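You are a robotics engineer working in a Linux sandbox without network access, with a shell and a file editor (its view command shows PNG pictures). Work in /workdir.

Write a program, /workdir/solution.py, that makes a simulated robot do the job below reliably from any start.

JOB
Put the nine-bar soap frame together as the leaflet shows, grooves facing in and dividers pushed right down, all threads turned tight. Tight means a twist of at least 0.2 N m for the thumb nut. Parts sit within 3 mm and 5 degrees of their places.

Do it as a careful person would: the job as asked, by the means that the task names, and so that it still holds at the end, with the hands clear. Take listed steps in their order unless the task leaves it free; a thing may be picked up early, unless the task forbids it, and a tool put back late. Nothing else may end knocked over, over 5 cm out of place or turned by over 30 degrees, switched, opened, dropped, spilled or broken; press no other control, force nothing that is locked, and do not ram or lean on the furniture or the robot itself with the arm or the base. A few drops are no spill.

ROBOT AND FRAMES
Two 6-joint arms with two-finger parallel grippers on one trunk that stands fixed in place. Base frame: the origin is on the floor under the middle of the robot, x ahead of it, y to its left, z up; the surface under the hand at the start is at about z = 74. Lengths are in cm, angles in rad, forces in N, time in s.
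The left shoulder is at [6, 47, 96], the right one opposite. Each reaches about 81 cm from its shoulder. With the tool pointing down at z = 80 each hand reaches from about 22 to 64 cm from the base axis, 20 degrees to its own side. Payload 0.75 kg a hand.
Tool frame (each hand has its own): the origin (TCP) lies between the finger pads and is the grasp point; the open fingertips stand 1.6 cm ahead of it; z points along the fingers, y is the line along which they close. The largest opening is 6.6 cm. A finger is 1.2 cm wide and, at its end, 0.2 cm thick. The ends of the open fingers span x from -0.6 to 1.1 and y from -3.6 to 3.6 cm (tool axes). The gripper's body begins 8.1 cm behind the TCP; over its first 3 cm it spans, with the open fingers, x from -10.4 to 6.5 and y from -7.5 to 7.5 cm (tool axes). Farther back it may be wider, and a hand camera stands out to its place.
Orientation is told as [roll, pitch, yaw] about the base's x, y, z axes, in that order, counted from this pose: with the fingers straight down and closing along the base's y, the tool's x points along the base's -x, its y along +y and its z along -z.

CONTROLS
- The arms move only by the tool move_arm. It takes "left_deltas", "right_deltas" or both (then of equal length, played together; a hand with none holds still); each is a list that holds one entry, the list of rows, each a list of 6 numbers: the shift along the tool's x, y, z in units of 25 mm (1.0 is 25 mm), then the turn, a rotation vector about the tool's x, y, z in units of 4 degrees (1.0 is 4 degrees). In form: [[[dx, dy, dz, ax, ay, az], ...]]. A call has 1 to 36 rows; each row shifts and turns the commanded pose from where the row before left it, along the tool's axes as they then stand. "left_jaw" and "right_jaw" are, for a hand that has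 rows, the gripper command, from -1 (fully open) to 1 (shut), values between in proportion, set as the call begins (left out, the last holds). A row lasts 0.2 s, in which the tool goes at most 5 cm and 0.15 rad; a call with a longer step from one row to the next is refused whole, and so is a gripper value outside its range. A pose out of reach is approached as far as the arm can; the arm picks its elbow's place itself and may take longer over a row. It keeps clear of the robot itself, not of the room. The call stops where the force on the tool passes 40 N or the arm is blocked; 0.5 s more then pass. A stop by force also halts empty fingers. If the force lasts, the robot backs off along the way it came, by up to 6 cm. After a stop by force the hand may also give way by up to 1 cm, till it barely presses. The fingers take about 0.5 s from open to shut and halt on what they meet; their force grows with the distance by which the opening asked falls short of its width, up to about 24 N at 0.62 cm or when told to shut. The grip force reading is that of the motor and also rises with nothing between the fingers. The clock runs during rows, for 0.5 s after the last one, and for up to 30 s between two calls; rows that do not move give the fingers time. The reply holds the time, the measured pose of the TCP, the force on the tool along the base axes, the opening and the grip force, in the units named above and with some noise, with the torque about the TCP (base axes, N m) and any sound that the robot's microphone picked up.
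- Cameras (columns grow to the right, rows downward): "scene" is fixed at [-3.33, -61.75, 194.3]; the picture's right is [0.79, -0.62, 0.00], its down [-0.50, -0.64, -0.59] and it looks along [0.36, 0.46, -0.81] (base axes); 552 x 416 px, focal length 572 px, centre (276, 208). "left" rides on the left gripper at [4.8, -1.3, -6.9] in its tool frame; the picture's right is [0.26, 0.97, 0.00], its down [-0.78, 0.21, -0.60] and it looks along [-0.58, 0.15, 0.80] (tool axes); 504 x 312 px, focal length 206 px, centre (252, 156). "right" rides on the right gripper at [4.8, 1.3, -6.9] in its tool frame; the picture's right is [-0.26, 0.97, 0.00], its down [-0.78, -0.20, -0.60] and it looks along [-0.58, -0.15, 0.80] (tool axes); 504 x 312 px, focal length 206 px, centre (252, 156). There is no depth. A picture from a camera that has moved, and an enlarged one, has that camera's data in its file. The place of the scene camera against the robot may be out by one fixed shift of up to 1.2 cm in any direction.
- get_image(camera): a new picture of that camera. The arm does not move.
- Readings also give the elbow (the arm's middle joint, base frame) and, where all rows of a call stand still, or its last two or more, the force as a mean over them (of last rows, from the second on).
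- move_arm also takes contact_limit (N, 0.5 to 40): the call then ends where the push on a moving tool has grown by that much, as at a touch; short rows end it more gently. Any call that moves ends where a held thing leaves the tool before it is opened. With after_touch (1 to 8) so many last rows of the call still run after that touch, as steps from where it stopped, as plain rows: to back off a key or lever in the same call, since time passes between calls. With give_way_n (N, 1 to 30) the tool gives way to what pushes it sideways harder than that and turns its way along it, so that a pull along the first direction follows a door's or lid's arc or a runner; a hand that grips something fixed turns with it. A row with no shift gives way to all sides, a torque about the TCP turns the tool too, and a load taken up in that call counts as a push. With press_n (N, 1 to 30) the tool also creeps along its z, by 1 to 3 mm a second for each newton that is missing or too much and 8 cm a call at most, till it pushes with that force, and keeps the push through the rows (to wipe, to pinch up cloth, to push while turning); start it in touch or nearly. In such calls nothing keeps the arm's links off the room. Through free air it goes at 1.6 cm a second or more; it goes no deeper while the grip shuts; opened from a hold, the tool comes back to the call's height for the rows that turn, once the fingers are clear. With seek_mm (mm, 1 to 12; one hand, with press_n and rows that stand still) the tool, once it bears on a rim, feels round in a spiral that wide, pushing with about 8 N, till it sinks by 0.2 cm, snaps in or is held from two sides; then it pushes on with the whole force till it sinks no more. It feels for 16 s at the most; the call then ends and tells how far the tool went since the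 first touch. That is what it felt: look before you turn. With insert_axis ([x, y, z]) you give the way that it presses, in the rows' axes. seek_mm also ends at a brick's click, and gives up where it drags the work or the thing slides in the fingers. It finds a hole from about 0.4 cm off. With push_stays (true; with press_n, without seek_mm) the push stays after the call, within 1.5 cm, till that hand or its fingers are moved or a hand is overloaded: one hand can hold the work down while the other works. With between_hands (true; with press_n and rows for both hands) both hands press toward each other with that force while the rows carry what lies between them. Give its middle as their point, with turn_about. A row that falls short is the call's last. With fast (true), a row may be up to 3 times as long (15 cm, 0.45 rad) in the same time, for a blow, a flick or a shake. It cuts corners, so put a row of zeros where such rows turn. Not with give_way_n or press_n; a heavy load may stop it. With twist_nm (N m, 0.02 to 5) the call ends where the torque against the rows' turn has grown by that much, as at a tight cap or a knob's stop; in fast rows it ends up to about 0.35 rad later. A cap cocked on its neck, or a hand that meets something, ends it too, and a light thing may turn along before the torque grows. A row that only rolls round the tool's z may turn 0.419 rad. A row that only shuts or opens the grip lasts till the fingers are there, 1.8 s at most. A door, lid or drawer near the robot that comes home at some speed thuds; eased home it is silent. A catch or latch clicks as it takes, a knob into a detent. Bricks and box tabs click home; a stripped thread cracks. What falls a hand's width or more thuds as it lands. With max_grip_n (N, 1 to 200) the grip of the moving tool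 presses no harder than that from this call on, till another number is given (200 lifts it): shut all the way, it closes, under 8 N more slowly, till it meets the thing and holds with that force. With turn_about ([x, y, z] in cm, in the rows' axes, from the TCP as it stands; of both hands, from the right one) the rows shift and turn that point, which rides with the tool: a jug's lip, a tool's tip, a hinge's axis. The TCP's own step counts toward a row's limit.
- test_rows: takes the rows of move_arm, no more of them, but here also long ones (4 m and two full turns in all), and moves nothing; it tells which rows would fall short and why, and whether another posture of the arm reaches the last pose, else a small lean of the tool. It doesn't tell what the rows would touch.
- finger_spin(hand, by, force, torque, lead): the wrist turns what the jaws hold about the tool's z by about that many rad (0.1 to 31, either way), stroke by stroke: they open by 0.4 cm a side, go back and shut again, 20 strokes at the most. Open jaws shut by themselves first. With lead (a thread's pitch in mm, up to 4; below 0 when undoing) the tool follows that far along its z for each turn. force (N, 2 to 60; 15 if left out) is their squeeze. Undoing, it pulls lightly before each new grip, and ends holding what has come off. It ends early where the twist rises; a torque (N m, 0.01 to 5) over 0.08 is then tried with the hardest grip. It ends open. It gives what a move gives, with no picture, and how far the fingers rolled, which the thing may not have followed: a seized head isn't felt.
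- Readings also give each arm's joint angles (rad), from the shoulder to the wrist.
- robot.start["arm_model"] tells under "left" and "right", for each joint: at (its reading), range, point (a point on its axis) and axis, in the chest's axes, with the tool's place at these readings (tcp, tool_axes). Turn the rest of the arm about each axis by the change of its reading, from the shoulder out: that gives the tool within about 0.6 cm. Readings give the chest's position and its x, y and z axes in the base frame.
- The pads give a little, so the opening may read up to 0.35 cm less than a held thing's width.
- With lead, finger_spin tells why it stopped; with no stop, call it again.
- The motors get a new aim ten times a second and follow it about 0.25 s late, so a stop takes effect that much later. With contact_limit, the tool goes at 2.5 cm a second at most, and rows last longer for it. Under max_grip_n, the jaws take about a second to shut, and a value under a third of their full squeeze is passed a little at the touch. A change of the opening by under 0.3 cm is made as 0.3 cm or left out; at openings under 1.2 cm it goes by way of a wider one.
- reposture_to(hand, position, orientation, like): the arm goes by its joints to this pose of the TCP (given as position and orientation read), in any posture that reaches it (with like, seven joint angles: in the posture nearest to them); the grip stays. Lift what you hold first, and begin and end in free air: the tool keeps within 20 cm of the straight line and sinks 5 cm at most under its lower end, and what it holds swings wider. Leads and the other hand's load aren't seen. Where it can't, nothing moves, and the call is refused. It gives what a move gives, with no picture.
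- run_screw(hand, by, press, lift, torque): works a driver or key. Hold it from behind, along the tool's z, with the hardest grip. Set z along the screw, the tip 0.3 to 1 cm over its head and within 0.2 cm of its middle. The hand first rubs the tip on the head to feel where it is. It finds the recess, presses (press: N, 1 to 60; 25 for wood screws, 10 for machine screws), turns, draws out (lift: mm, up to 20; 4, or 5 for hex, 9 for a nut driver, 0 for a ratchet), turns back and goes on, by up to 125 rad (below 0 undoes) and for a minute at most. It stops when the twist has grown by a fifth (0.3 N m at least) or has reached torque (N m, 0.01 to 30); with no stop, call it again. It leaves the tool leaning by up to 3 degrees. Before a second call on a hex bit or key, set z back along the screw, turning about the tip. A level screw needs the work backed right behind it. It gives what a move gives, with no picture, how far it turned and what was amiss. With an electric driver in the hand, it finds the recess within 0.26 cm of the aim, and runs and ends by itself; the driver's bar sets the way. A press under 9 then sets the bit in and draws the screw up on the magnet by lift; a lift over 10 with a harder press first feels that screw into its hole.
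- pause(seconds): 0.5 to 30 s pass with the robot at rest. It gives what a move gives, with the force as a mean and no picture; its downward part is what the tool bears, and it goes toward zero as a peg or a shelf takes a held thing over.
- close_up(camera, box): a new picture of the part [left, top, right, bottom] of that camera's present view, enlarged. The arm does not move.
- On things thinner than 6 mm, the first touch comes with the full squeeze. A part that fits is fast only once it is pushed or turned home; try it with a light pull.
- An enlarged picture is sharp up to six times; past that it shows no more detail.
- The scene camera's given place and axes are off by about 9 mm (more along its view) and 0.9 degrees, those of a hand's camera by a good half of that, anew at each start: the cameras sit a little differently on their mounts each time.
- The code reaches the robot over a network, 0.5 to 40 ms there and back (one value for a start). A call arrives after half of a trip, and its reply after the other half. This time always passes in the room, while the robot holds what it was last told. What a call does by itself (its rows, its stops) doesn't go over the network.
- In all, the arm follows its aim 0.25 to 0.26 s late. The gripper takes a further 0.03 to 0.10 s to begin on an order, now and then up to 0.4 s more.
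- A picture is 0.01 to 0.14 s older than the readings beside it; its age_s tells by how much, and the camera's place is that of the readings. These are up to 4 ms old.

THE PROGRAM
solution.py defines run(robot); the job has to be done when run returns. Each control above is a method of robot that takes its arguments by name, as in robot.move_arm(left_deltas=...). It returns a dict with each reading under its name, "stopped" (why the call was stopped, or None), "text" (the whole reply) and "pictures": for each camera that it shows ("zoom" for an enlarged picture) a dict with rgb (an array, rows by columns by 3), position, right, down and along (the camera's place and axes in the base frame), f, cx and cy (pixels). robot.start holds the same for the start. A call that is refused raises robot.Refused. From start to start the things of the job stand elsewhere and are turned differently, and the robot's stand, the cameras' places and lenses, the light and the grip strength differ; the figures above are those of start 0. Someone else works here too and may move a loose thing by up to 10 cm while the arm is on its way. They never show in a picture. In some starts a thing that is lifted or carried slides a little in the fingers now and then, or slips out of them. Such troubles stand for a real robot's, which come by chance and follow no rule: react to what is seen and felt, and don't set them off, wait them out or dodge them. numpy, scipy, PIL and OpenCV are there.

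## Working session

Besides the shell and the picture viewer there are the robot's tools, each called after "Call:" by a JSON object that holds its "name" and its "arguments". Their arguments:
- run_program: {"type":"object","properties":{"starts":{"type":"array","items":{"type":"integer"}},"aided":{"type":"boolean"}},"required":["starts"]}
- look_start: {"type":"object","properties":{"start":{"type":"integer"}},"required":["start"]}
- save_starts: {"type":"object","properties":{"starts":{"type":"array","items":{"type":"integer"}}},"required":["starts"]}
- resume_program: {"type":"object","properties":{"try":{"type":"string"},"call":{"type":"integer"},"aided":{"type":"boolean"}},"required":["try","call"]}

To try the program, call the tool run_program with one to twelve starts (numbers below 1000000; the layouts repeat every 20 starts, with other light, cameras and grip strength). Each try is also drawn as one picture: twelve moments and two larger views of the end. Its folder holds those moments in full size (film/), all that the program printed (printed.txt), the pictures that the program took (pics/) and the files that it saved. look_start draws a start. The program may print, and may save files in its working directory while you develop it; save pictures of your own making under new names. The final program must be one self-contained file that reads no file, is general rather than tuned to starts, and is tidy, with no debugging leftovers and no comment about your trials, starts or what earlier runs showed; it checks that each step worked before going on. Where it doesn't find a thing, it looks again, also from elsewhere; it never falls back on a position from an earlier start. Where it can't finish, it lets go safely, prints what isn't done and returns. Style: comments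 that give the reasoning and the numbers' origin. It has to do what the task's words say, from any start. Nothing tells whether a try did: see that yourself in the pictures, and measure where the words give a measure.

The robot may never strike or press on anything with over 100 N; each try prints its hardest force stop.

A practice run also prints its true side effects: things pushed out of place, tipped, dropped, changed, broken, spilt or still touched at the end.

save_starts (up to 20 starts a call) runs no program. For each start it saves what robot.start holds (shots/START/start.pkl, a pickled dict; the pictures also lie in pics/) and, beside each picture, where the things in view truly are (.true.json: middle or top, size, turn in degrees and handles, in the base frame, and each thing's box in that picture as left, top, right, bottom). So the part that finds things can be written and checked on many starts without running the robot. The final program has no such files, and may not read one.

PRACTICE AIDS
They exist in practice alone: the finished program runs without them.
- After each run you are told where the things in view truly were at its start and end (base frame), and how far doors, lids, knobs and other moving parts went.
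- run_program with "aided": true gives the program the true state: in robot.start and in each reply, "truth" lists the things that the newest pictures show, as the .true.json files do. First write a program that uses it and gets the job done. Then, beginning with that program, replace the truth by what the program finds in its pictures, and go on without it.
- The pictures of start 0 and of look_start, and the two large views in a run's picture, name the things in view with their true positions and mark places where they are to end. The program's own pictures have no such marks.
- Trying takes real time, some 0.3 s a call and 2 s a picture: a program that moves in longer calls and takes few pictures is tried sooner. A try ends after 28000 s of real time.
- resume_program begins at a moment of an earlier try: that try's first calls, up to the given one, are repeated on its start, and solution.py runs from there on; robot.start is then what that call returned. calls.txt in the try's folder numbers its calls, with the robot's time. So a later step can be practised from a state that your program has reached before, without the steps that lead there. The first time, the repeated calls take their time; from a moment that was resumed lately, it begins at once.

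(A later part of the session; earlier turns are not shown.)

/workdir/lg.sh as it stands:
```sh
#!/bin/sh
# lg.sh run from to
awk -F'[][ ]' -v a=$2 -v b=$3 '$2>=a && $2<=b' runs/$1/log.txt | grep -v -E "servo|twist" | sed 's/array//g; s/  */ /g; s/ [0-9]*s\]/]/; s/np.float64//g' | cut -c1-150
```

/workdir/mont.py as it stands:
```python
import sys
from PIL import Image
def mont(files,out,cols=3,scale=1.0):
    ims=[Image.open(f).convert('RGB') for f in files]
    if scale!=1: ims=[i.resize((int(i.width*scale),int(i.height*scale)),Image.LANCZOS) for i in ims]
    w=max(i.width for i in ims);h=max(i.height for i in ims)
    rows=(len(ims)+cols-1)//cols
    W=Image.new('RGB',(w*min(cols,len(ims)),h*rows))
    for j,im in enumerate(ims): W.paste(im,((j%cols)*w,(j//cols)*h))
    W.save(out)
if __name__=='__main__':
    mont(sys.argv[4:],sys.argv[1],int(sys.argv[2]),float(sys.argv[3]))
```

```bash
cd /workdir && ./lg.sh 037_start224 400 790 | head -150; grep TROUBLE runs/037_*/log.txt | cut -c1-220
```

```text
[402] in hand [0.29 0.31 0.34 0.51 0.63 0.48 0.37 0.3 0.33]
[405] wider base [ 0.69 0.65 1361. ] [ 0.73 0.69 1376. ]
[405] judged {base: ([ 0.73, 0.69, 1376. ]), long divider: ([ 0.6 , 0.53, 315. ])}
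[405] over long divider [ 0.1 0.11 6.33 0.13 -0.04 5.31]
[409] judged {base: ([ 0.73, 0.7 , 1227. ]), long divider: ([ 0.62, 0.54, 291. ])}
[412] in hand [0.28 0.29 0.35 0.51 0.63 0.47 0.36 0.31 0.34]
[415] judged {base: ([ 0.74, 0.72, 1226. ]), long divider: ([ 0.54, 0.51, 283. ])}
[415] over long divider [0.02 0.07 4.85 0.02 0.01 4.84]
[422] judged {base: ([ 0.8, 0.8, 1029. ]), long divider: ([ 0.7 , 0.56, 263. ])}
[422] entered [ 0.02 0.02 3.21 0.02 -0.03 3.28]
[424] down [-0.12 0.28 0.01 -0.12 0.23 0.17]
[429] judged {base: ([ 0.83, 0.82, 1383. ]), long divider: ([ 0.53, 0.19, 224. ])}
[429] check False [ 0. 0. -0. 0. -0. 0.]
[433] judged {base: ([ 0.85, 0.81, 1387. ]), long divider: ([ 0.58, 0.12, 297. ])}
[433] check True [ 0. 0. -0. 0. -0. 0.]
[433] TROUBLE a long divider is not where it was
[443] relocated long divider []
[445] judged {base: ([ 0.87, 0.83, 451. ]), long divider: ([ 0.76, 0.62, 80. ])}
[447] judged {base: ([ 0.82, 0.79, 471. ]), long divider: ([ 0.66, 0.56, 98. ])}
[455] shut long divider 0.22 [-0.06 0.1 0.03] [-0.37 -0.1 -0.23]
[457] stand by left 0.78 True
[461] wider long divider [ 0.66 0.46 516. ] [ 0.78 0.74 512. ]
[461] judged {base: ([ 0.91, 0.86, 752. ]), long divider: ([ 0.78, 0.74, 512. ])}
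[461] handover right 0.5 [-2.45 -0.03 0.97] [-0.04 8.77 -0.15] [ 1.35 -1.58 2.1 ] [ 0. 127.28 127.28] [28.71 7.26 97.48] [-119.82 69.18 -28.65]
[465] judged {base: ([ 0.79, 0.75, 426. ]), long divider: ([ 0.99, 0.91, 83. ])}
[467] judged {base: ([ 0.74, 0.74, 392. ]), long divider: ([ 0.95, 0.84, 101. ])}
[474] shut long divider 4.12 [-0.14 -0.24 0.38] [-0.01 -0.18 0.55]
[478] checkpoint t 942.1
[479] stand by right 0.71 True
[482] wider long divider [ 0.55 0.09 238. ] [ 0.82 0.67 241. ]
[482] judged {base: ([ 0.82, 0.78, 784. ]), long divider: ([ 0.82, 0.67, 241. ])}
[482] handover left 0.9 [ 1.57 -1.22 1.82] [ -1.94 -126.73 -126.07] [-2.56 0. 3.87] [179.56 0. 12.56] [29.26 -6.71 94.52] [ -15.54 57.99 -140. ]
[485] judged {base: ([ 0.82, 0.79, 370. ]), long divider: ([ 0.91, 0.77, 52. ])}
[487] judged {base: ([ 0.83, 0.78, 408. ]), long divider: ([ 0.89, 0.82, 74. ])}
[490] shut long divider 0.19 [-0.02 -0.02 -0.1 ] [ 0.1 -0.11 -0.03]
[494] checkpoint t 995.9
[494] plan long divider right 0.9 True [-2.56 0. 3.87] [179.56 0. 12.56]
[496] stand by left 0.7 True
[500] judged {base: ([ 0.85, 0.84, 1563. ]), long divider: ([ 0.94, 0.89, 438. ])}
[500] over long divider [-0.02 -0.01 6.55 -0.02 0.06 6.66]
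[504] judged {base: ([ 0.82, 0.8 , 1431. ]), long divider: ([ 0.93, 0.82, 432. ])}
[504] over long divider [ 0.12 -0.23 4.67 0.12 -0.17 4.7 ]
[512] judged {base: ([ 0.82, 0.82, 1304. ]), long divider: ([ 0.84, 0.78, 381. ])}
[512] entered [-0.05 -0. 3.26 -0.05 -0.02 3.31]
[514] down [0.11 0.22 0.1 0.11 0.24 0.03]
[520] wider base [ 0.63 0.56 1728. ] [ 0.73 0.68 1706. ]
[520] judged {base: ([ 0.73, 0.68, 1706. ]), long divider: ([ 0.86, 0.86, 567. ])}
[520] check False [0.11 0.07 0.02 0.11 0.03 0.06]
[520] seated long divider [0.11 0.07 0.02 0.11 0.03 0.06] TRUE [35.6, 4.6, 78.1] y1.0 t0
[520] checkpoint t 1034.7
[520] plan cross divider right 0.0 True [0.35 0. 3.85] [ 0. 180. 0.]
[522] judged {base: ([ 0.8 , 0.79, 305. ]), cross divider: ([ 0.82, 0.81, 90. ])}
[524] judged {base: ([ 0.8 , 0.76, 221. ]), cross divider: ([ 0.77, 0.76, 116. ])}
[528] shut cross divider 0.19 [-0.04 0.02 0. ] [-0.2 0.01 0.06]
[531] stand by left 0.7 True
[535] judged {base: ([ 0.76, 0.74, 1695. ]), cross divider: ([ 0.76, 0.63, 387. ])}
[535] over cross divider [ 0.04 -0.41 7.22 0.04 -0.32 7.26]
[539] judged {base: ([ 0.73, 0.71, 1507. ]), cross divider: ([ 0.84, 0.78, 376. ])}
[539] over cross divider [-0.03 -0.02 4.74 -0.03 -0.06 4.76]
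[545] judged {base: ([ 0.77, 0.76, 1455. ]), cross divider: ([ 0.81, 0.78, 350. ])}
[545] entered [-0.1 0.06 3.29 -0.1 0. 3.26]
[547] down [ 0.18 -0.14 0.14 0.18 -0.1 0.05]
[553] judged {base: ([ 0.68, 0.64, 1790. ]), cross divider: ([ 0.7 , 0.65, 357. ])}
[553] check False [ 0.07 -0.08 0.04 0.07 -0.07 0.06]
[553] seated cross divider [ 0.07 -0.08 0.04 0.07 -0.07 0.06] TRUE [32.2, 2.0, 78.1] y-89.0 t0
[553] checkpoint t 1090.6
[553] plan cross divider right 0.4 True [0.13 0. 3.97] [ 0. 172. 0.]
[555] judged {base: ([ 0.71, 0.71, 254. ]), cross divider: ([ 0.83, 0.63, 76. ])}
[557] judged {base: ([ 0.72, 0.71, 231. ]), cross divider: ([ 0.82, 0.79, 109. ])}
[561] shut cross divider 0.19 [0.06 0.04 0.01] [ 0.14 -0.04 0.07]
[563] stand by left 0.77 True
[566] judged {base: ([ 0.71, 0.65, 1845. ]), cross divider: ([ 0.72, 0.63, 330. ])}
[566] over cross divider [-0.19 -0.24 6.98 -0.19 -0.12 7.19]
[570] wider base [ 0.69 0.62 1733. ] [ 0.74 0.69 1781. ]
[570] judged {base: ([ 0.74, 0.69, 1781. ]), cross divider: ([ 0.74, 0.64, 299. ])}
[570] over cross divider [-0.07 0.06 4.68 -0.07 0.01 4.76]
[577] judged {base: ([ 0.73, 0.68, 1729. ]), cross divider: ([ 0.71, 0.63, 290. ])}
[577] entered [ 0.12 -0.1 3.18 0.12 -0.03 3.16]
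[579] down [ 0.07 -0.08 0.19 0.07 -0.04 0.09]
[585] judged {base: ([ 0.76, 0.75, 2080. ]), cross divider: ([ 0.55, 0.43, 284. ])}
[585] check False [-0.03 -0. 0.04 -0.03 0.02 0.11]
[585] seated cross divider [-0.03 -0. 0.04 -0.03 0.02 0.11] TRUE [38.8, 2.0, 78.1] y-89.0 t0
[585] checkpoint t 1145.3
[585] plan bar left 0.2 True [-0.35 0. 1.8 ] [180. 0. 0.]
[588] judged {base: ([ 0.82, 0.76, 109. ]), bar: ([ 0.91, 0.9 , 104. ])}
[590] judged {base: ([ 0.74, 0.69, 92. ]), bar: ([ 1. , 0.94, 73. ])}
[594] stopped: stopped in row 4 (left hand): the force on the tool passed its limit at 54 N (the readings are from after the stop); the commanded pose
[594] TROUBLE the arm was stopped: stopped in row 4 (left hand): the force on the tool passed its limit at 54 N (the readings are from after the stop)
[599] plan bar left 0.2 True [0.35 0. 1.8 ] [ 0. 180. 0.]
[602] judged {bar: ([ 0.9 , 0.56, 61. ])}
[604] judged {bar: ([ 0.96, 0.77, 79. ])}
[608] stopped: stopped in row 4 (left hand): the force on the tool passed its limit at 47 N (the readings are from after the stop); the commanded pose
[608] TROUBLE the arm was stopped: stopped in row 4 (left hand): the force on the tool passed its limit at 47 N (the readings are from after the stop)
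[613] plan bar left 0.3 True [0.35 0. 1.8 ] [ 0. 180. 0.]
[615] judged {bar: ([ 0.94, 0.69, 65. ])}
[617] judged {bar: ([ 0.91, 0.83, 86. ])}
[621] shut bar 1.89 [ 0.02 -0.04 -0.11] [ 0.06 0.01 -0.32]
[623] stand by right 0.71 True
[627] judged {base: ([ 0.86, 0.82, 1482. ]), bar: ([ 0.74, 0.73, 453. ])}
[627] over bar [ 0.19 -0.23 5.64 0.2 0.4 5.19]
[631] judged {base: ([ 0.82, 0.77, 1471. ]), bar: ([ 0.72, 0.7 , 435. ])}
[631] over bar [ 0.02 -0.02 3.08 0.02 -0.02 2.98]
[637] judged {base: ([ 0.81, 0.77, 1292. ]), bar: ([ 0.65, 0.63, 430. ])}
[637] entered [-0.01 0.02 2.99 0.15 0.06 0.07]
[641] judged {base: ([ 0.86, 0.82, 1539. ]), bar: ([ 0.75, 0.73, 481. ])}
[641] over bar [-0.01 0.15 6.48 0.13 0.11 3.8 ]
[645] judged {base: ([ 0.84, 0.8 , 1527. ]), bar: ([ 0.85, 0.84, 468. ])}
[645] over bar [0.09 0.22 3.48 0.09 0.04 3.41]
[657] judged {base: ([ 0.82, 0.76, 1348. ]), bar: ([ 0.76, 0.75, 415. ])}
[657] entered [-0.07 0.07 1.45 -0.07 0.15 1.41]
[659] down [ 0.13 -0.07 -0. 0.13 -0.03 -0.13]
[665] judged {base: ([ 0.85, 0.8 , 1410. ]), bar: ([ 0.92, 0.9 , 455. ])}
[665] check False [ 0.13 -0.04 0.01 0.13 -0.07 0.03]
[665] seated bar [ 0.13 -0.04 0.01 0.13 -0.07 0.03] TRUE [35.5, 9.9, 80.8] y-179.0 t0
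[665] checkpoint t 1290.7
[665] plan bar left 3.0 True [-3.76 0. 1.81] [178.25 0. 25.05]
[668] wider base [ 0.67 0.43 99. ] [ 0.77 0.76 95. ]
[668] judged {base: ([ 0.77, 0.76, 95. ]), bar: ([ 1. , 0.94, 56. ])}
[670] judged {bar: ([ 1. , 0.94, 69. ])}
[674] stopped: stopped in row 4 (left hand): the force on the tool passed its limit at 48 N (the readings are from after the stop); the commanded pose
[674] TROUBLE the arm was stopped: stopped in row 4 (left hand): the force on the tool passed its limit at 48 N (the readings are from after the stop)
[679] plan bar left 3.3 True [3.76 0. 1.81] [ -0. -164. -0.]
[682] judged {bar: ([ 0.82, 0.8 , 57. ])}
[684] judged {bar: ([ 0.87, 0.81, 70. ])}
[687] stopped: stopped in row 3 (left hand): the force on the tool passed its limit at 50 N (the readings are from after the stop); the commanded pose
[687] TROUBLE the arm was stopped: stopped in row 3 (left hand): the force on the tool passed its limit at 50 N (the readings are from after the stop)
[692] plan bar left 3.5 True [3.09 0. 2. ] [178.25 0. -25.05]
[695] judged {base: ([ 0.81, 0.77, 223. ]), bar: ([ 0.92, 0.9 , 66. ])}
[697] judged {base: ([ 0.8 , 0.78, 134. ]), bar: ([ 1. , 0.9, 69. ])}
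[700] stopped: stopped in row 4 (left hand): the force on the tool passed its limit at 45 N (the readings are from after the stop); the commanded pose
[700] TROUBLE the arm was stopped: stopped in row 4 (left hand): the force on the tool passed its limit at 45 N (the readings are from after the stop)
[705] plan bar left 3.6 True [-3.09 0. 2. ] [ 0. 164. 0.]
[708] judged {bar: ([ 0.86, 0.8 , 71. ])}
[710] judged {bar: ([ 0.84, 0.82, 75. ])}
[719] stopped: stopped in row 1 (left hand): the force on the tool passed its limit at 40 N (the readings are from after the stop); the commanded pose
[719] shut bar 2.54 [ 0.02 -0.17 -0.22] [0.46 0.05 0.19]
[719] TROUBLE the fingers shut to 2.5 cm on the bar, which is 2.0 cm thick
[724] plan bar left 4.7 True [-1.13 -0.38 2.12] [-166.62 -1.33 11.65]
[727] judged {base: ([ 0.85, 0.8 , 190. ]), bar: ([ 1. , 0.94, 64. ])}
[729] judged {base: ([ 0.69, 0.66, 124. ]), bar: ([ 1. , 0.94, 77. ])}
[733] stopped: stopped in row 4 (left hand): the force on the tool passed its limit at 40 N (the readings are from after the stop); the commanded pose
[733] TROUBLE the arm was stopped: stopped in row 4 (left hand): the force on the tool passed its limit at 40 N (the readings are from after the stop)
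[738] plan bar left 4.9 True [-0.44 -0.35 2.03] [ 1.36 -170.94 -19.48]
[741] judged {bar: ([ 0.9 , 0.75, 147. ])}
[743] judged {bar: ([ 0.86, 0.85, 176. ])}
[747] stopped: stopped in row 4 (left hand): the force on the tool passed its limit at 40 N (the readings are from after the stop); the commanded pose
[747] TROUBLE the arm was stopped: stopped in row 4 (left hand): the force on the tool passed its limit at 40 N (the readings are from after the stop)
[752] plan bar left 5.0 True [-0.93 0. 1.77] [176.39 0. 35.89]
[755] judged {bar: ([ 1. , 0.94, 65. ])}
[757] judged {bar: ([ 1. , 0.93, 72. ])}
runs/037_start220/log.txt:[104 284s] TROUBLE the arm was stopped: stopped in row 7 (left hand): the held thing left the tool; the commanded pose is now the measured one
runs/037_start220/log.txt:[264 481s] TROUBLE the end has turned in the fingers so that it cannot be put in
runs/037_start220/log.txt:[528 916s] TROUBLE the bar has turned in the fingers so that it cannot be put in
runs/037_start224/log.txt:[26 201s] TROUBLE a nut is not where it was
runs/037_start224/log.txt:[224 478s] TROUBLE a long divider is not where it was
runs/037_start224/log.txt:[259 687s] TROUBLE a long divider is not where it was
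runs/037_start224/log.txt:[272 723s] TROUBLE a long divider is not where it was
runs/037_start224/log.txt:[349 949s] TROUBLE a long divider is not where it was
runs/037_start224/log.txt:[433 1157s] TROUBLE a long divider is not where it was
runs/037_start224/log.txt:[594 1481s] TROUBLE the arm was stopped: stopped in row 4 (left hand): the force on the tool passed its limit at 54 N (the readings are from after the stop); the commanded pose is now the measur
runs/037_start224/log.txt:[608 1498s] TROUBLE the arm was stopped: stopped in row 4 (left hand): the force on the tool passed its limit at 47 N (the readings are from after the stop); the commanded pose is now the measur
runs/037_start224/log.txt:[674 1580s] TROUBLE the arm was stopped: stopped in row 4 (left hand): the force on the tool passed its limit at 48 N (the readings are from after the stop); the commanded pose is now the measur
runs/037_start224/log.txt:[687 1592s] TROUBLE the arm was stopped: stopped in row 3 (left hand): the force on the tool passed its limit at 50 N (the readings are from after the stop); the commanded pose is now the measur
runs/037_start224/log.txt:[700 1604s] TROUBLE the arm was stopped: stopped in row 4 (left hand): the force on the tool passed its limit at 45 N (the readings are from after the stop); the commanded pose is now the measur
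runs/037_start224/log.txt:[719 1618s] TROUBLE the fingers shut to 2.5 cm on the bar, which is 2.0 cm thick
runs/037_start224/log.txt:[733 1632s] TROUBLE the arm was stopped: stopped in row 4 (left hand): the force on the tool passed its limit at 40 N (the readings are from after the stop); the commanded pose is now the measur
runs/037_start224/log.txt:[747 1645s] TROUBLE the arm was stopped: stopped in row 4 (left hand): the force on the tool passed its limit at 40 N (the readings are from after the stop); the commanded pose is now the measur
runs/037_start224/log.txt:[761 1659s] TROUBLE the arm was stopped: stopped in row 4 (left hand): the force on the tool passed its limit at 40 N (the readings are from after the stop); the commanded pose is now the measur
runs/037_start224/log.txt:[769 1690s] TROUBLE the bar lies otherwise than it seemed from afar
runs/037_start224/log.txt:[781 1724s] TROUBLE the arm was stopped: stopped in row 4 (left hand): the force on the tool passed its limit at 43 N (the readings are from after the stop); the commanded pose is now the measur
runs/037_start225/log.txt:[26 231s] TROUBLE a nut is not where it was
runs/037_start225/log.txt:[149 358s] TROUBLE the side has turned in the fingers so that it cannot be put in
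runs/037_start233/log.txt:[421 733s] TROUBLE a nut is not where it was
```

```bash
cd /workdir; wc -l src/*; cat lg.sh; cat ov.py | head -60
```

```text
    83 src/a_geom.py
   223 src/b_model.py
   451 src/c_vision.py
   204 src/d_arm.py
   270 src/e_cell.py
   482 src/f_find.py
   100 src/g_grasp.py
   357 src/h_hands.py
   626 src/i_job.py
  2796 total
#!/bin/sh
# lg.sh run from to
awk -F'[][ ]' -v a=$2 -v b=$3 '$2>=a && $2<=b' runs/$1/log.txt | grep -v -E "servo|twist" | sed 's/array//g; s/  */ /g; s/ [0-9]*s\]/]/; s/np.float64//g' | cut -c1-150
import sys,glob
from mont import mont
run="/tmp/ov" if sys.argv[1]=="off" else sorted(glob.glob("runs/*"+sys.argv[1]+"*"))[-1];fs=sorted(glob.glob(run+'/o*.jpg'))
sel=[]
for a in sys.argv[4:]:
    lo,_,hi=a.partition('-');sel+=[f for f in fs if int(lo)<=int(f[-8:-4])<=int(hi or lo)]
print(run,[f[-8:-4] for f in sel]);mont(sel,'view/a.png',int(sys.argv[2]),float(sys.argv[3]))
```

```bash
cd /workdir && cat src/g_grasp.py src/h_hands.py
```

```text
# ---------------------------------------------------------------------------------------------
# Grips, and the places where the parts belong
# ---------------------------------------------------------------------------------------------

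TIP = 1.55          # the fingertips, where the V-shaped fingers bear, lie this far ahead of the TCP
TIP_X = 0.35        # and the middle of their edge this far toward the camera

# Seats in the base's frame. Each wall's grooves (its +y) face the middle.
SEATS = {
    'side': [flat(0, -STUD_Y, PLATE_TOP), flat(0, STUD_Y, PLATE_TOP, np.pi)],
    'end': [flat(END_X, 0, PLATE_TOP, np.pi / 2), flat(-END_X, 0, PLATE_TOP, -np.pi / 2)],
    'long divider': [flat(0, y, FLOOR_TOP) for y in span(LONG_Y)],
    'cross divider': [flat(x, 0, FLOOR_TOP, np.pi / 2) for x in span(CROSS_X)],
    'bar': [flat(0, y, POST_TOP) for y in span(STUD_Y)],
    'nut': [flat(x, y, BAR_TOP) for x in span(STUD_X) for y in span(STUD_Y)]}
# How far over its seat a part's foot meets the posts, grooves or studs that guide it.
ENTRY = {'side': 4.6, 'end': 4.6, 'long divider': 4.2, 'cross divider': 4.2, 'bar': 2.6, 'nut': 1.4}
# Where a part can stand on the frame, as it is by then, to be passed from one arm to the other.
RELAYS = {
    'side': [flat(0, y, FLOOR_TOP, yaw) for y in (0, 3, -3) for yaw in (0, np.pi)],
    'end': [flat(0, y, FLOOR_TOP, yaw * DEG) for yaw in (0, 40, 140, 180, 220, 320) for y in ((0,) if yaw % 180 else (0, 3, -3))],
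    'bar': [flat(0, y, POST_TOP) for y in (0, 3, -3)],
    'nut': [flat(x, y, BAR_TOP) for x in (0, 4, -4, 7, -7) for y in span(STUD_Y)]}


def alike(kind, T):
    """The poses in which a part looks and works the same as in this one, without turning it over."""
    count = {'side': 1, 'end': 1, 'nut': 12}.get(kind, 2)
    return [T @ flat(0, 0, 0, 2 * np.pi * k / count) for k in range(count)]


class Grip:
    """A way to hold a part: the hand's pose in the part's frame, the width held, and how awkward it is."""

    def __init__(self, tip, toward, closing, lean, width, cost):
        axes = np.array([np.cross(closing, toward), closing, toward]).T @ turn(Y * lean)
        # Leaning lowers one corner of the fingertips' edge, which is 1.2 cm wide.
        self.T = pose(tip - 0.6 * abs(np.sin(lean)) * toward - axes @ (TIP_X, 0, TIP), axes)
        self.toward, self.width, self.cost = toward, width, cost + (lean / (15 * DEG)) ** 2
        self.opening = min(width + 1.4, WIDEST)

    def as_measured(self, T):
        grip = copy.copy(self)
        grip.T = T
        return grip

    def bodies(self, by, width):
        """Hand and fingers in the part's frame, so many cm short of the grip and open to a width."""
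        T = self.backed(by)
        return [Body('hand', T), Body('finger+', T @ pose(width / 2 * Y)), Body('finger-', T @ pose(-width / 2 * Y))]

    def backed(self, by):
        """The hand's pose so many cm short of the grip."""
        return shifted(self.T, -by * self.toward)


def make_grips(kind):
    length, thick, tall = SHAPES[kind].size
    leans = np.array([0, 8, -8, 16, -16, 23, -23, 30, -30]) * DEG
    grips = []
    if kind == 'nut':
        for angle, lean in itertools.product(np.arange(15, 360, 30) * DEG, np.r_[leans, np.array([40, -40, 50, -50]) * DEG]):
            grips.append(Grip(0.55 * Z, -Z, turn(Z * angle) @ Y, lean, 2.6, 0))
    elif kind == 'base':
        for sx, sy, flip, lean in itertools.product((1, -1), (1, -1), (1, -1), leans):
            grips += [Grip(np.array([11.8 * sx, 7.83 * sy, 4.5]), -Z, flip * Y, lean, 3.04, 0),
                      Grip(np.array([11.8 * sx, 7.1 * sy, 4.5]), -Z, flip * X, lean, 1.41, 0)]
        grips = [grip for grip in grips if gap(grip.bodies(0.0, grip.width + 0.8), [Body('base')]) > 0.25]
    else:
        offsets = [s for s in np.arange(-9, 10) if abs(s) < length / 2 - 1.8]
        for s, lean, flip in itertools.product(offsets, leans, (1, -1)):
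            # Far from the middle, the part's weight turns it between the fingertips.
            cost = (s / 3.0) ** 2
            grips.append(Grip(np.array([s, 0, 0.25 if kind == 'bar' else tall - 1.9]), -Z, flip * Y, lean, thick, cost))
            if kind == 'bar':
                # Where a bar leans on something, the lower finger has less room over the table.
                grips.append(Grip(np.array([s, 0, 0.68]), -Z, flip * Y, lean, thick, cost + 2.0))
                # And the hand may have no room to lean all the way with it.
                for R in [turn(X * roll * DEG) for roll in (13, -13) if abs(s) <= 5 and abs(lean) < 0.3]:
                    grips.append(Grip(np.array([s, 0, 0.5]), R @ -Z, R @ Y * flip, lean, thick + 0.1, cost + 3.0))
            # A part that lies on its side is taken edge to edge. It turns more easily there, being thin.
            for side in (1, -1) if abs(s) <= 4 else ():
                depth = thick / 2 - min(0.2 + 0.1 * thick, 0.6 * thick)
                for own in (lean, 1.4 * lean) if abs(lean) > 29 * DEG else (lean,):
                    grips.append(Grip(np.array([s, side * depth, tall / 2]), side * Y, flip * Z, own, tall, 3 * cost))
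                # A wall is thick enough for one fingertip to be higher than the other, which adds 3 cm of reach.
                for R in [turn(X * roll * DEG) for roll in (8, -8) if kind in WALLS and abs(s) <= 2]:
                    grips.append(Grip(np.array([s, side * 0.05, tall / 2]), side * R @ Y, flip * R @ Z, lean, tall, 3 * cost + 5.0))
            # A plate that stands on its head is taken by its foot.
            if abs(s) <= 4 and kind != 'bar':
                grips.append(Grip(np.array([s, 0, 1.9]), Z, flip * Y, lean, thick, cost))
    return sorted(grips, key=lambda grip: grip.cost)


GRIPS = {kind: make_grips(kind) for kind in (*SEATS, 'base')}
# Poses in the air, between the arms, at which a part can change hands and so be turned by a quarter of a roll.
MEETINGS = {kind: [flat(x, y, TABLE_Z + 22, yaw) @ rolled(kind, roll) for x, y, yaw, roll in itertools.product(
    (30, 36), (0, 8, -8), np.arange(0, 360, 30) * DEG, np.array([45, -45, 135, -135]) * DEG)] for kind in SEATS}


# ---------------------------------------------------------------------------------------------
# Handling: choosing grips, taking parts, passing them on, setting them down
# ---------------------------------------------------------------------------------------------

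NUDGED = doubt((0.12, 0.12, 0.02), (0.2, 0.1, 0.5))     # a thing at rest may have been brushed against
SHOVED = doubt((0.8, 0.8, 0.05), (3.0, 0.3, 4.0))        # or pushed; a plate may lean over in its slot
LEVEL = np.array([1, 1, 0, 0, 0, 1])
IN_HAND = doubt((0.04, 0.02, 0.04), (1.5, 1.0, 0.5))    # about the fingertips; a plate rocks between them
SLID = doubt((0.5, 0.05, 0.5), (4.0, 8.0, 2.0))
DOUBTFUL = 0.62     # with less support than this, a wider search is worth trying
APPROACH = 6.5      # from this far before a grip, the hand's camera has the part and its neighbours in view

Plan = collections.namedtuple('Plan', 'cost part arm grip start goal', defaults=[None] * 5)
NO_PLAN = Plan(np.inf)


def fingertips(arm):
    return arm.hand.T @ pose((TIP_X, 0, TIP))


def level_frame(body):
    return flat(*body.middle, yaw_of(body.T))


def strain(arm, T):
    """How badly a hand pose suits the arm: 0 well within reach, infinite out of it. What went wrong before counts too."""
    q = arm.joints_for(T)
    if arm.margin(q) < 0.06:
        return np.inf
    failed = sum(np.exp(-np.sum((step_between(T, U) / doubt(3.0, 15.0)) ** 2)) for U in arm.failures)
    return (max(0.95 - q[2], 0) / 0.2) ** 2 + 0.03 * q[5] ** 2 + 3.0 * failed


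class Hands(Finder):
    def holder(self, part):
        return next((arm for arm in self.arms if arm.held is part), None)

    def slack_of(self, body):
        """How little and how much a body may have moved unnoticed, and in which frame that is told."""
        if self.holder(body):
            return IN_HAND, SLID, fingertips(self.holder(body))
        return (0.3 * NUDGED * LEVEL, SHOVED * LEVEL, body.T) if body is self.base else (NUDGED, SHOVED, level_frame(body))

    def judge(self, views, body, first=1.0):
        """Finds a body that may have moved a little or, failing that, more. Gives its support, or None if it isn't seen.

        The base is checked in the same way each time, since all the work is aimed by it.
        """
        base, before = self.base, self.belief.saved()

        def attempt(slacks):
            self.belief.restore(before)
            for thing, slack in slacks.items():
                self.belief.loosen(thing, slack, frame=self.slack_of(thing)[2])
            return self.fit(views, list(slacks)), slacks, self.belief.saved()

        def worth(seen):
            return sum(own.share + own.weakest for own in seen.values())

        seen, slacks, state = attempt({thing: first * self.slack_of(thing)[0] for thing in (base, body)})
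        for thing in list(slacks):
            if thing in seen and seen[thing].worth < DOUBTFUL + 0.1 and (thing is body or seen[thing].count > 60):
                wider = attempt(slacks | {thing: self.slack_of(thing)[1]})
                if wider[0].keys() == seen.keys() and worth(wider[0]) > worth(seen) + 0.15:
                    self.note('wider', thing, np.array(seen[thing]), np.array(wider[0][thing]))
                    seen, slacks, state = wider
        self.belief.restore(state if body not in seen or seen[body].fits else before)
        self.note('judged', {thing: np.array(own) for thing, own in seen.items()})
        if body is not base and base in seen and seen[base].count > 150 and seen[base].share < 0.4:
            raise Lost(base)
        return seen[body] if body in seen and seen[body].fits else None

    def shown(self, camera, points):
        """Those of the points that are in a camera's view and not behind an arm."""
        lens = self.lenses[camera]
        pixels = lens.project(points)
        depth = apply(inverse(camera.T), points)[:, 2]
        arms = [body for arm in self.arms for body in (arm.fingers if arm.camera is camera else arm.bodies)]
        return points[lens.inside(pixels) & (depth > 2.0) & (lens.cast(pixels, arms)[0] > depth - 0.3)]

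    def pictures_of(self, body):
        """A close picture of a body and what lies round and under it, from every camera that sees it."""
        own, views = body.shape.points, []
        points = apply(body.T, np.vstack([own, own + np.sign(own - body.shape.middle) * (1.5, 1.0, 0) - 3.0 * Z]))
        for camera in self.cameras:
            shown = self.shown(camera, points)
            views += filter(None, [self.picture(camera, shown)] if len(shown) > 0.05 * len(points) else [])
        for view in views:
            view.stance = self.stance()
        return views

    def measure(self, body, first=1.0):
        return self.judge(self.pictures_of(body), body, first)

    def find_in_hand(self, arm):
        """Tries every way in which a part can have turned or slid between the fingertips, against all cameras."""
        part, pivot = arm.held, Body('carrier', pose((TIP_X, 0, TIP)), arm.hand)
        around = pivot.at + (part.shape.size[0] / 2 + 2) * np.r_[np.eye(3), -np.eye(3)]
        views = [self.picture(camera) for camera in (arm.camera, self.other(arm).camera)] + [self.picture(self.scene_camera, around)]
        views = list(filter(None, views))
        part.hand_to(pivot)
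        steps, trials = grid((2.0, 0.4), 0, (1.6, 0.4), 0, (7.5 * DEG, 1.5 * DEG), 0), []
        for angle in np.arange(-60, 61, 15) * DEG:
            pivot.local = pose((TIP_X, 0, TIP), turn(Y * angle))
            merits = self.merits(views, [part], pivot, steps, 0.25)
            trials.append((merits.max(), pivot.local @ step_pose(steps[merits.argmax()])))
        self.note('in hand', np.array([trial[0] for trial in trials]))
        merit, found = max(trials, key=lambda trial: trial[0])
        pivot.local = found if merit > 0.3 else pose((TIP_X, 0, TIP))
        part.hand_to(arm.hand)
        slides = grid((part.shape.size[0] / 2, 0.25), 0, 0, 0, 0, 0)
        merits = self.merits(views, [part], part, slides, 0.25)
        if merits.max() > max(merit, 0.3) + 0.05:
            part.local = part.local @ step_pose(slides[merits.argmax()])
        self.belief.reset(part, 0.5 * SLID, fingertips(arm))

    def measure_held(self, arm, first=1.0):
        part = arm.held
        self.check_hold(arm)
        seen = self.measure(part, first)
        # A black nut between black fingers scores low even where it fits rightly.
        if not seen or seen.worth < DOUBTFUL and part.kind != 'nut':
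            before = self.belief.saved()
            self.find_in_hand(arm)
            if not seen:
                self.distrust(0.05)
            again = self.measure(part, 0.0)
            if not seen and not again:
                raise Lost(part)
            if not again or seen and again.worth < seen.worth + 0.1:
                self.belief.restore(before)
        arm.grip = arm.grip.as_measured(inverse(part.local))

    def room(self, arm, part, T, grip):
        """How much room the hand has when it comes to this grip on a part that is at T, or leaves it."""
        others = [body for body in self.obstacles if body is not part and body not in self.other(arm).bodies]
        poses = T @ grip.T, T @ grip.backed(2.5), arm.within_reach(T @ grip.backed(APPROACH))
        return min(arm.gap_at(arm.joints_for(U), others, grip.opening, loaded=False) for U in poses)

    def grips_at(self, arm, part, T):
        """The cost of each of a part's grips that the arm can reach, and lift, with the part at T."""
        costs = {}
        for grip in [arm.grip] if arm.held is part else GRIPS[part.kind]:
            U = T @ grip.T
            cost = strain(arm, U) if U[2, 2] < -0.5 else np.inf
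            if cost < np.inf:
                cost += 0.3 * strain(arm, shifted(U, 5 * Z))
            if cost < np.inf:
                costs[grip] = cost
        return costs

    def cheapest(self, starts, goals, arms):
        """The best plan to bring one of some (part, pose) starts to one of the goals, with one grip."""
        plans, sample_part = [], starts[0][0]
        for arm in [arm for arm in arms if self.holder(sample_part) in (None, arm)]:
            ends = [(U, self.grips_at(arm, sample_part, U)) for goal in goals for U in alike(sample_part.kind, goal)]
            for part, T in starts if any(costs for _, costs in ends) else ():
                for grip, cost in ({arm.grip: 0.0} if arm.held is part else self.grips_at(arm, part, T)).items():
                    plans += [Plan(grip.cost + cost + costs[grip], part, arm, grip, T, U) for U, costs in ends if grip in costs]
        rooms = {}

        def room(plan, T):
            if (plan.arm, plan.grip, id(T)) not in rooms:
                rooms[plan.arm, plan.grip, id(T)] = self.room(plan.arm, plan.part, T, plan.grip)
            return rooms[plan.arm, plan.grip, id(T)]

        # Where nothing else will do, a fingertip may come to rest on what lies next to the part.
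        for least, extra in ((0.1, 0.0), (-0.15, 5.0)):
            for plan in sorted(plans, key=cost_of):
                if (plan.arm.held is plan.part or room(plan, plan.start) > least) and room(plan, plan.goal) > 0.1:
                    return plan._replace(cost=plan.cost + extra)
        return NO_PLAN

    def lifts(self, arm, part):
        """The handiest grips on a part where it is, with their costs. That a finger may brush a neighbour counts too."""
        if arm.held is part:
            return {arm.grip: 0.0}
        costs = {grip: grip.cost + cost for grip, cost in self.grips_at(arm, part, part.T).items()}
        rooms = ((grip, self.room(arm, part, part.T, grip)) for grip in sorted(costs, key=costs.get))
        costs = {grip: costs[grip] + 20 * max(0.25 - room, 0)
                 for grip, room in itertools.islice(((grip, room) for grip, room in rooms if room > -0.1), 48)}
        return {grip: costs[grip] for grip in sorted(costs, key=costs.get)[:16]}

    def meeting(self, part, goals):
        """A plan to lift a lying part and one to take it over in the air, with a grip that suits one of the goals."""
        options = []
        for giver in [arm for arm in self.arms if self.holder(part) in (None, arm)]:
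            taker, lifts, onward = self.other(giver), self.lifts(giver, part), {}
            for U in [U for goal in goals for U in alike(part.kind, goal)] if lifts else ():
                for grip, cost in self.grips_at(taker, part, U).items():
                    onward[grip] = min((cost + grip.cost, U), onward.get(grip, NO_PLAN), key=cost_of)
            for T in MEETINGS[part.kind] if onward else ():
                gives = [(cost + strain(giver, T @ grip.T), grip) for grip, cost in lifts.items() if (T @ grip.T)[2, 2] < -0.3]
                takes = self.grips_at(taker, part, T) if min(gives, key=cost_of, default=NO_PLAN)[0] < np.inf else {}
                options += [(first + takes[grip] + onward[grip][0], giver, lift, grip, T, onward[grip][1])
                            for first, lift in gives if first < np.inf for grip in takes if grip in onward]
        apart, roomy = {}, {}
        for cost, giver, lift, grip, T, goal in sorted(options, key=cost_of):
            taker, stages = self.other(giver), ((0.0, grip.opening), (3.0, WIDEST), (APPROACH, WIDEST))
            if (lift, grip) not in apart:
                apart[lift, grip] = all(gap(lift.bodies(0.0, lift.opening), grip.bodies(*stage)) > 0.8 for stage in stages)
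            if apart[lift, grip] and (taker, grip) not in roomy:
                roomy[taker, grip] = self.room(taker, part, goal, grip) > 0.1
            if apart[lift, grip] and roomy[taker, grip]:
                with posed([(giver, giver.joints_for(T @ lift.T), lift.opening)]):
                    fixed = self.trunk + self.keep_off
                    free = giver.gap_at(giver.q, fixed) > 1.3 and all(
                        taker.gap_at(taker.joints_for(T @ grip.backed(by)), giver.bodies + fixed, opening) > 0.7
                        for by, opening in stages)
                # The giver's wrist must also be able to turn the part from how it is to how it has to be.
                with posed([(giver, giver.joints_for(part.T @ lift.T), lift.opening)]):
                    if free and self.route(giver, T @ lift.T, T[2, 3]):
                        return Plan(cost, part, giver, lift, part.T, T), grip
        return NO_PLAN, None

    def reach_for(self, arm, part, grip):
        """Brings the open fingers round a part, looking at it twice on the way."""
        planned, arm.goal = self.room(arm, part, part.T, grip), part.T @ grip.T
        self.travel(arm, arm.within_reach(part.T @ grip.backed(APPROACH)), {arm: WIDEST})
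        for height in (3.2, 3.0):
            views = [self.picture(arm.camera)]
            if not self.judge(views, part) and not self.measure(part):
                raise Lost(part)
            if self.room(arm, part, part.T, grip) < min(planned, 0.15) - 0.1 or arm.margin(arm.joints_for(part.T @ grip.T)) < 0.02:
                raise Trouble(f'the {part.kind} lies otherwise than it seemed from afar')
            if not self.holder(part) and not self.orient(views, part, trust=3.0):
                raise Trouble(f'the {part.kind} has its grooves on the other side')
            self.line(arm, part.T @ grip.backed(height), widths={arm: WIDEST if height > 3.0 else grip.opening})
        self.settle(arm, part.T @ grip.backed(3.0), 0.2)
        self.line(arm, part.T @ grip.T, 1.0)
        self.settle(arm, part.T @ grip.T)
        if grip.width > 10 * part.shape.size[1]:
            # A divider that lies flat is only 3 mm high: the fingertips have to rest on the table.
            self.line(arm, part.T @ grip.backed(-0.5), 0.5)

    def shut_on(self, arm, part, grip):
        self.jaws(arm, 0.0)
        self.note('shut', part.kind, arm.width, show(inverse(part.T @ grip.T) @ arm.hand.T))
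        if not -0.35 < arm.width - grip.width < 0.3 or arm.width < 0.1:
            raise Trouble(f'the fingers shut to {arm.width:.1f} cm on the {part.kind}, which is {grip.width:.1f} cm thick')

    def take_hold(self, arm, part, grip):
        """From now on the part rides with the hand. The fingers have centred it and turned it square to them."""
        miss = step_between(part.T @ grip.T @ pose((TIP_X, 0, TIP)), fingertips(arm)) * (1, 0, 1, 0, 1, 0)
        part.parent, arm.held, arm.grip, arm.hold = arm.hand, part, grip, arm.width
        part.local = inverse(grip.T @ pose((TIP_X, 0, TIP)) @ step_pose(miss) @ pose((-TIP_X, 0, -TIP)))
        self.belief.reset(part, doubt((0.1, 0.04, 0.1), (2.0, 1.5, 1.0)), fingertips(arm))

    def pick(self, plan):
        arm, part = plan.arm, plan.part
        if arm.held is not part:
            self.reach_for(arm, part, plan.grip)
            self.shut_on(arm, part, plan.grip)
            height = 6.0 if self.over_base(part.middle) else 3.5
            self.take_hold(arm, part, plan.grip)
            self.line(arm, arm.within_reach(shifted(arm.hand.T, height * Z)), 1.0)
        self.check_hold(arm)

    def has_slipped(self, arm):
        """Fingers that have lost their part shut further. A nut that turns from its corners to its flats takes 0.2 cm."""
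        return arm.held and arm.width < max(arm.hold - 0.5, 0.08)

    def check_hold(self, arm):
        if self.has_slipped(arm):
            raise Lost(arm.held)

    def back_off(self, arm, opening, way=Z):
        """Opens the fingers a little, draws the hand clear and opens them fully."""
        self.jaws(arm, opening)
        self.line(arm, arm.within_reach(shifted(arm.hand.T, 3.0 * way)), 1.0)
        self.line(arm, arm.within_reach(shifted(arm.hand.T, 4.0 * way)), widths={arm: WIDEST})

    def let_go(self, arm, parent):
        part, arm.held = arm.held, None
        part.hand_to(parent)
        self.back_off(arm, arm.grip.opening)

    def hand_over(self, plan, goals):
        """Carries the held part to the meeting place, sees how it hangs by then, and has the other hand take it."""
        giver, taker, part = plan.arm, self.other(plan.arm), plan.part
        giver.goal = plan.goal @ inverse(part.local)
        self.travel(giver, giver.goal)
        self.stand_by(taker, part.corners, [giver.hand.T])
        self.measure_held(giver)
        plan, grip = self.meeting(part, goals)
        if plan is NO_PLAN:
            raise Trouble(f'the {part.kind} hangs so that the other hand cannot take it')
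        self.note('handover', giver.name, round(plan.cost, 1), show(plan.grip.T), show(grip.T), show(plan.goal))
        giver.goal = plan.goal @ inverse(part.local)
        self.travel(giver, giver.goal)
        self.reach_for(taker, part, grip)
        self.check_hold(giver)
        self.shut_on(taker, part, grip)
        away = -part.T[:3, :3] @ giver.grip.toward
        self.take_hold(taker, part, grip)
        giver.held = None
        self.back_off(giver, giver.grip.opening, away)
        self.park(giver)
        self.check_hold(taker)

    def stand_by(self, arm, points, working):
        """Places an arm's camera where it sees these points past the other arm, which is to work at the given poses."""
        other, target = self.other(arm), points.mean(0)
        ghosts = []
        for T in [*working, other.within_reach(shifted(working[-1], 7.0 * Z))]:
            with posed([(other, other.joints_for(T), WIDEST)]):
                ghosts += [Body(body.kind, body.T) for body in other.bodies]
        lens = copy.copy(self.lenses[arm.camera])

        def worth(T):
            lens.camera = Body('camera', T @ arm.camera.local)
            depth = apply(inverse(lens.camera.T), points)[:, 2]
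            pixels = lens.project(points)
            own = [Body(finger.kind, T @ finger.local) for finger in arm.fingers]
            shown = lens.cast(pixels, ghosts[:len(other.bodies)] + own)[0] > depth
            return np.mean(shown & lens.inside(pixels)) - depth.mean() / 100

        straight = np.arctan2(*(target - arm.mount.at)[1::-1])
        options = [(worth(arm.hand.T) + 0.12, None)] if arm.gap_at(arm.q, ghosts, table=False) > 2.0 else []
        for off, (distance, dip) in itertools.product((0, 0.5, -0.5, 1.0, -1.0), ((22, 42), (30, 40), (40, 38))):
            T = self.vantage(arm, target, distance, [sight(straight + off, dip * DEG)], ghosts)
            if T is not None:
                options.append((worth(T), T))
        for score, T in sorted(options, key=lambda option: -option[0]):
            path = T is not None and self.clear_way(arm, T, CLEARANCES[:1])
            self.note('stand by', arm.name, round(score, 2), T is None or bool(path))
            if path:
                self.follow({arm: path}, {arm: WIDEST})
            if path or T is None:
                return
        self.park(arm)

    def carried_to(self, arm, T):
        """The hand's pose that brings the held part's foot to T. How a plate rocks between the fingers is left alone."""
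        local = arm.held.local
        closing = local[1, :3] * np.sign(local[1, 1])
        rocked = np.arctan2(closing[2], closing[1]) * (arm.held.kind in PLATES and abs(closing[1]) > 0.9)
        return T @ inverse(local @ pose(rotation=turn(X * rocked)))

    def put_down(self, arm, T, parent):
        """Stands the held part on a level spot."""
        part, arm.goal = arm.held, self.carried_to(arm, T)
        self.travel(arm, arm.within_reach(self.carried_to(arm, shifted(T, 3.0 * Z))))
        self.stand_by(self.other(arm), apply(T, part.shape.corners), [arm.hand.T, self.carried_to(arm, T)])
        self.measure_held(arm)
        self.line(arm, self.carried_to(arm, shifted(T, 0.8 * Z)), 1.0)
        self.settle(arm, self.carried_to(arm, shifted(T, 0.8 * Z)), 0.15)
        self.line(arm, self.carried_to(arm, shifted(T, -0.25 * Z)), 0.5)
        self.check_hold(arm)
        self.let_go(arm, parent)
        part.put(T)
        self.belief.reset(part, doubt((0.25, 0.25, 0.03), (0.5, 0.3, 2.0)), level_frame(part))
        if not self.measure(part):
            raise Lost(part)
        self.note('put down', part.kind, part.middle, truth_near(self, part))
```

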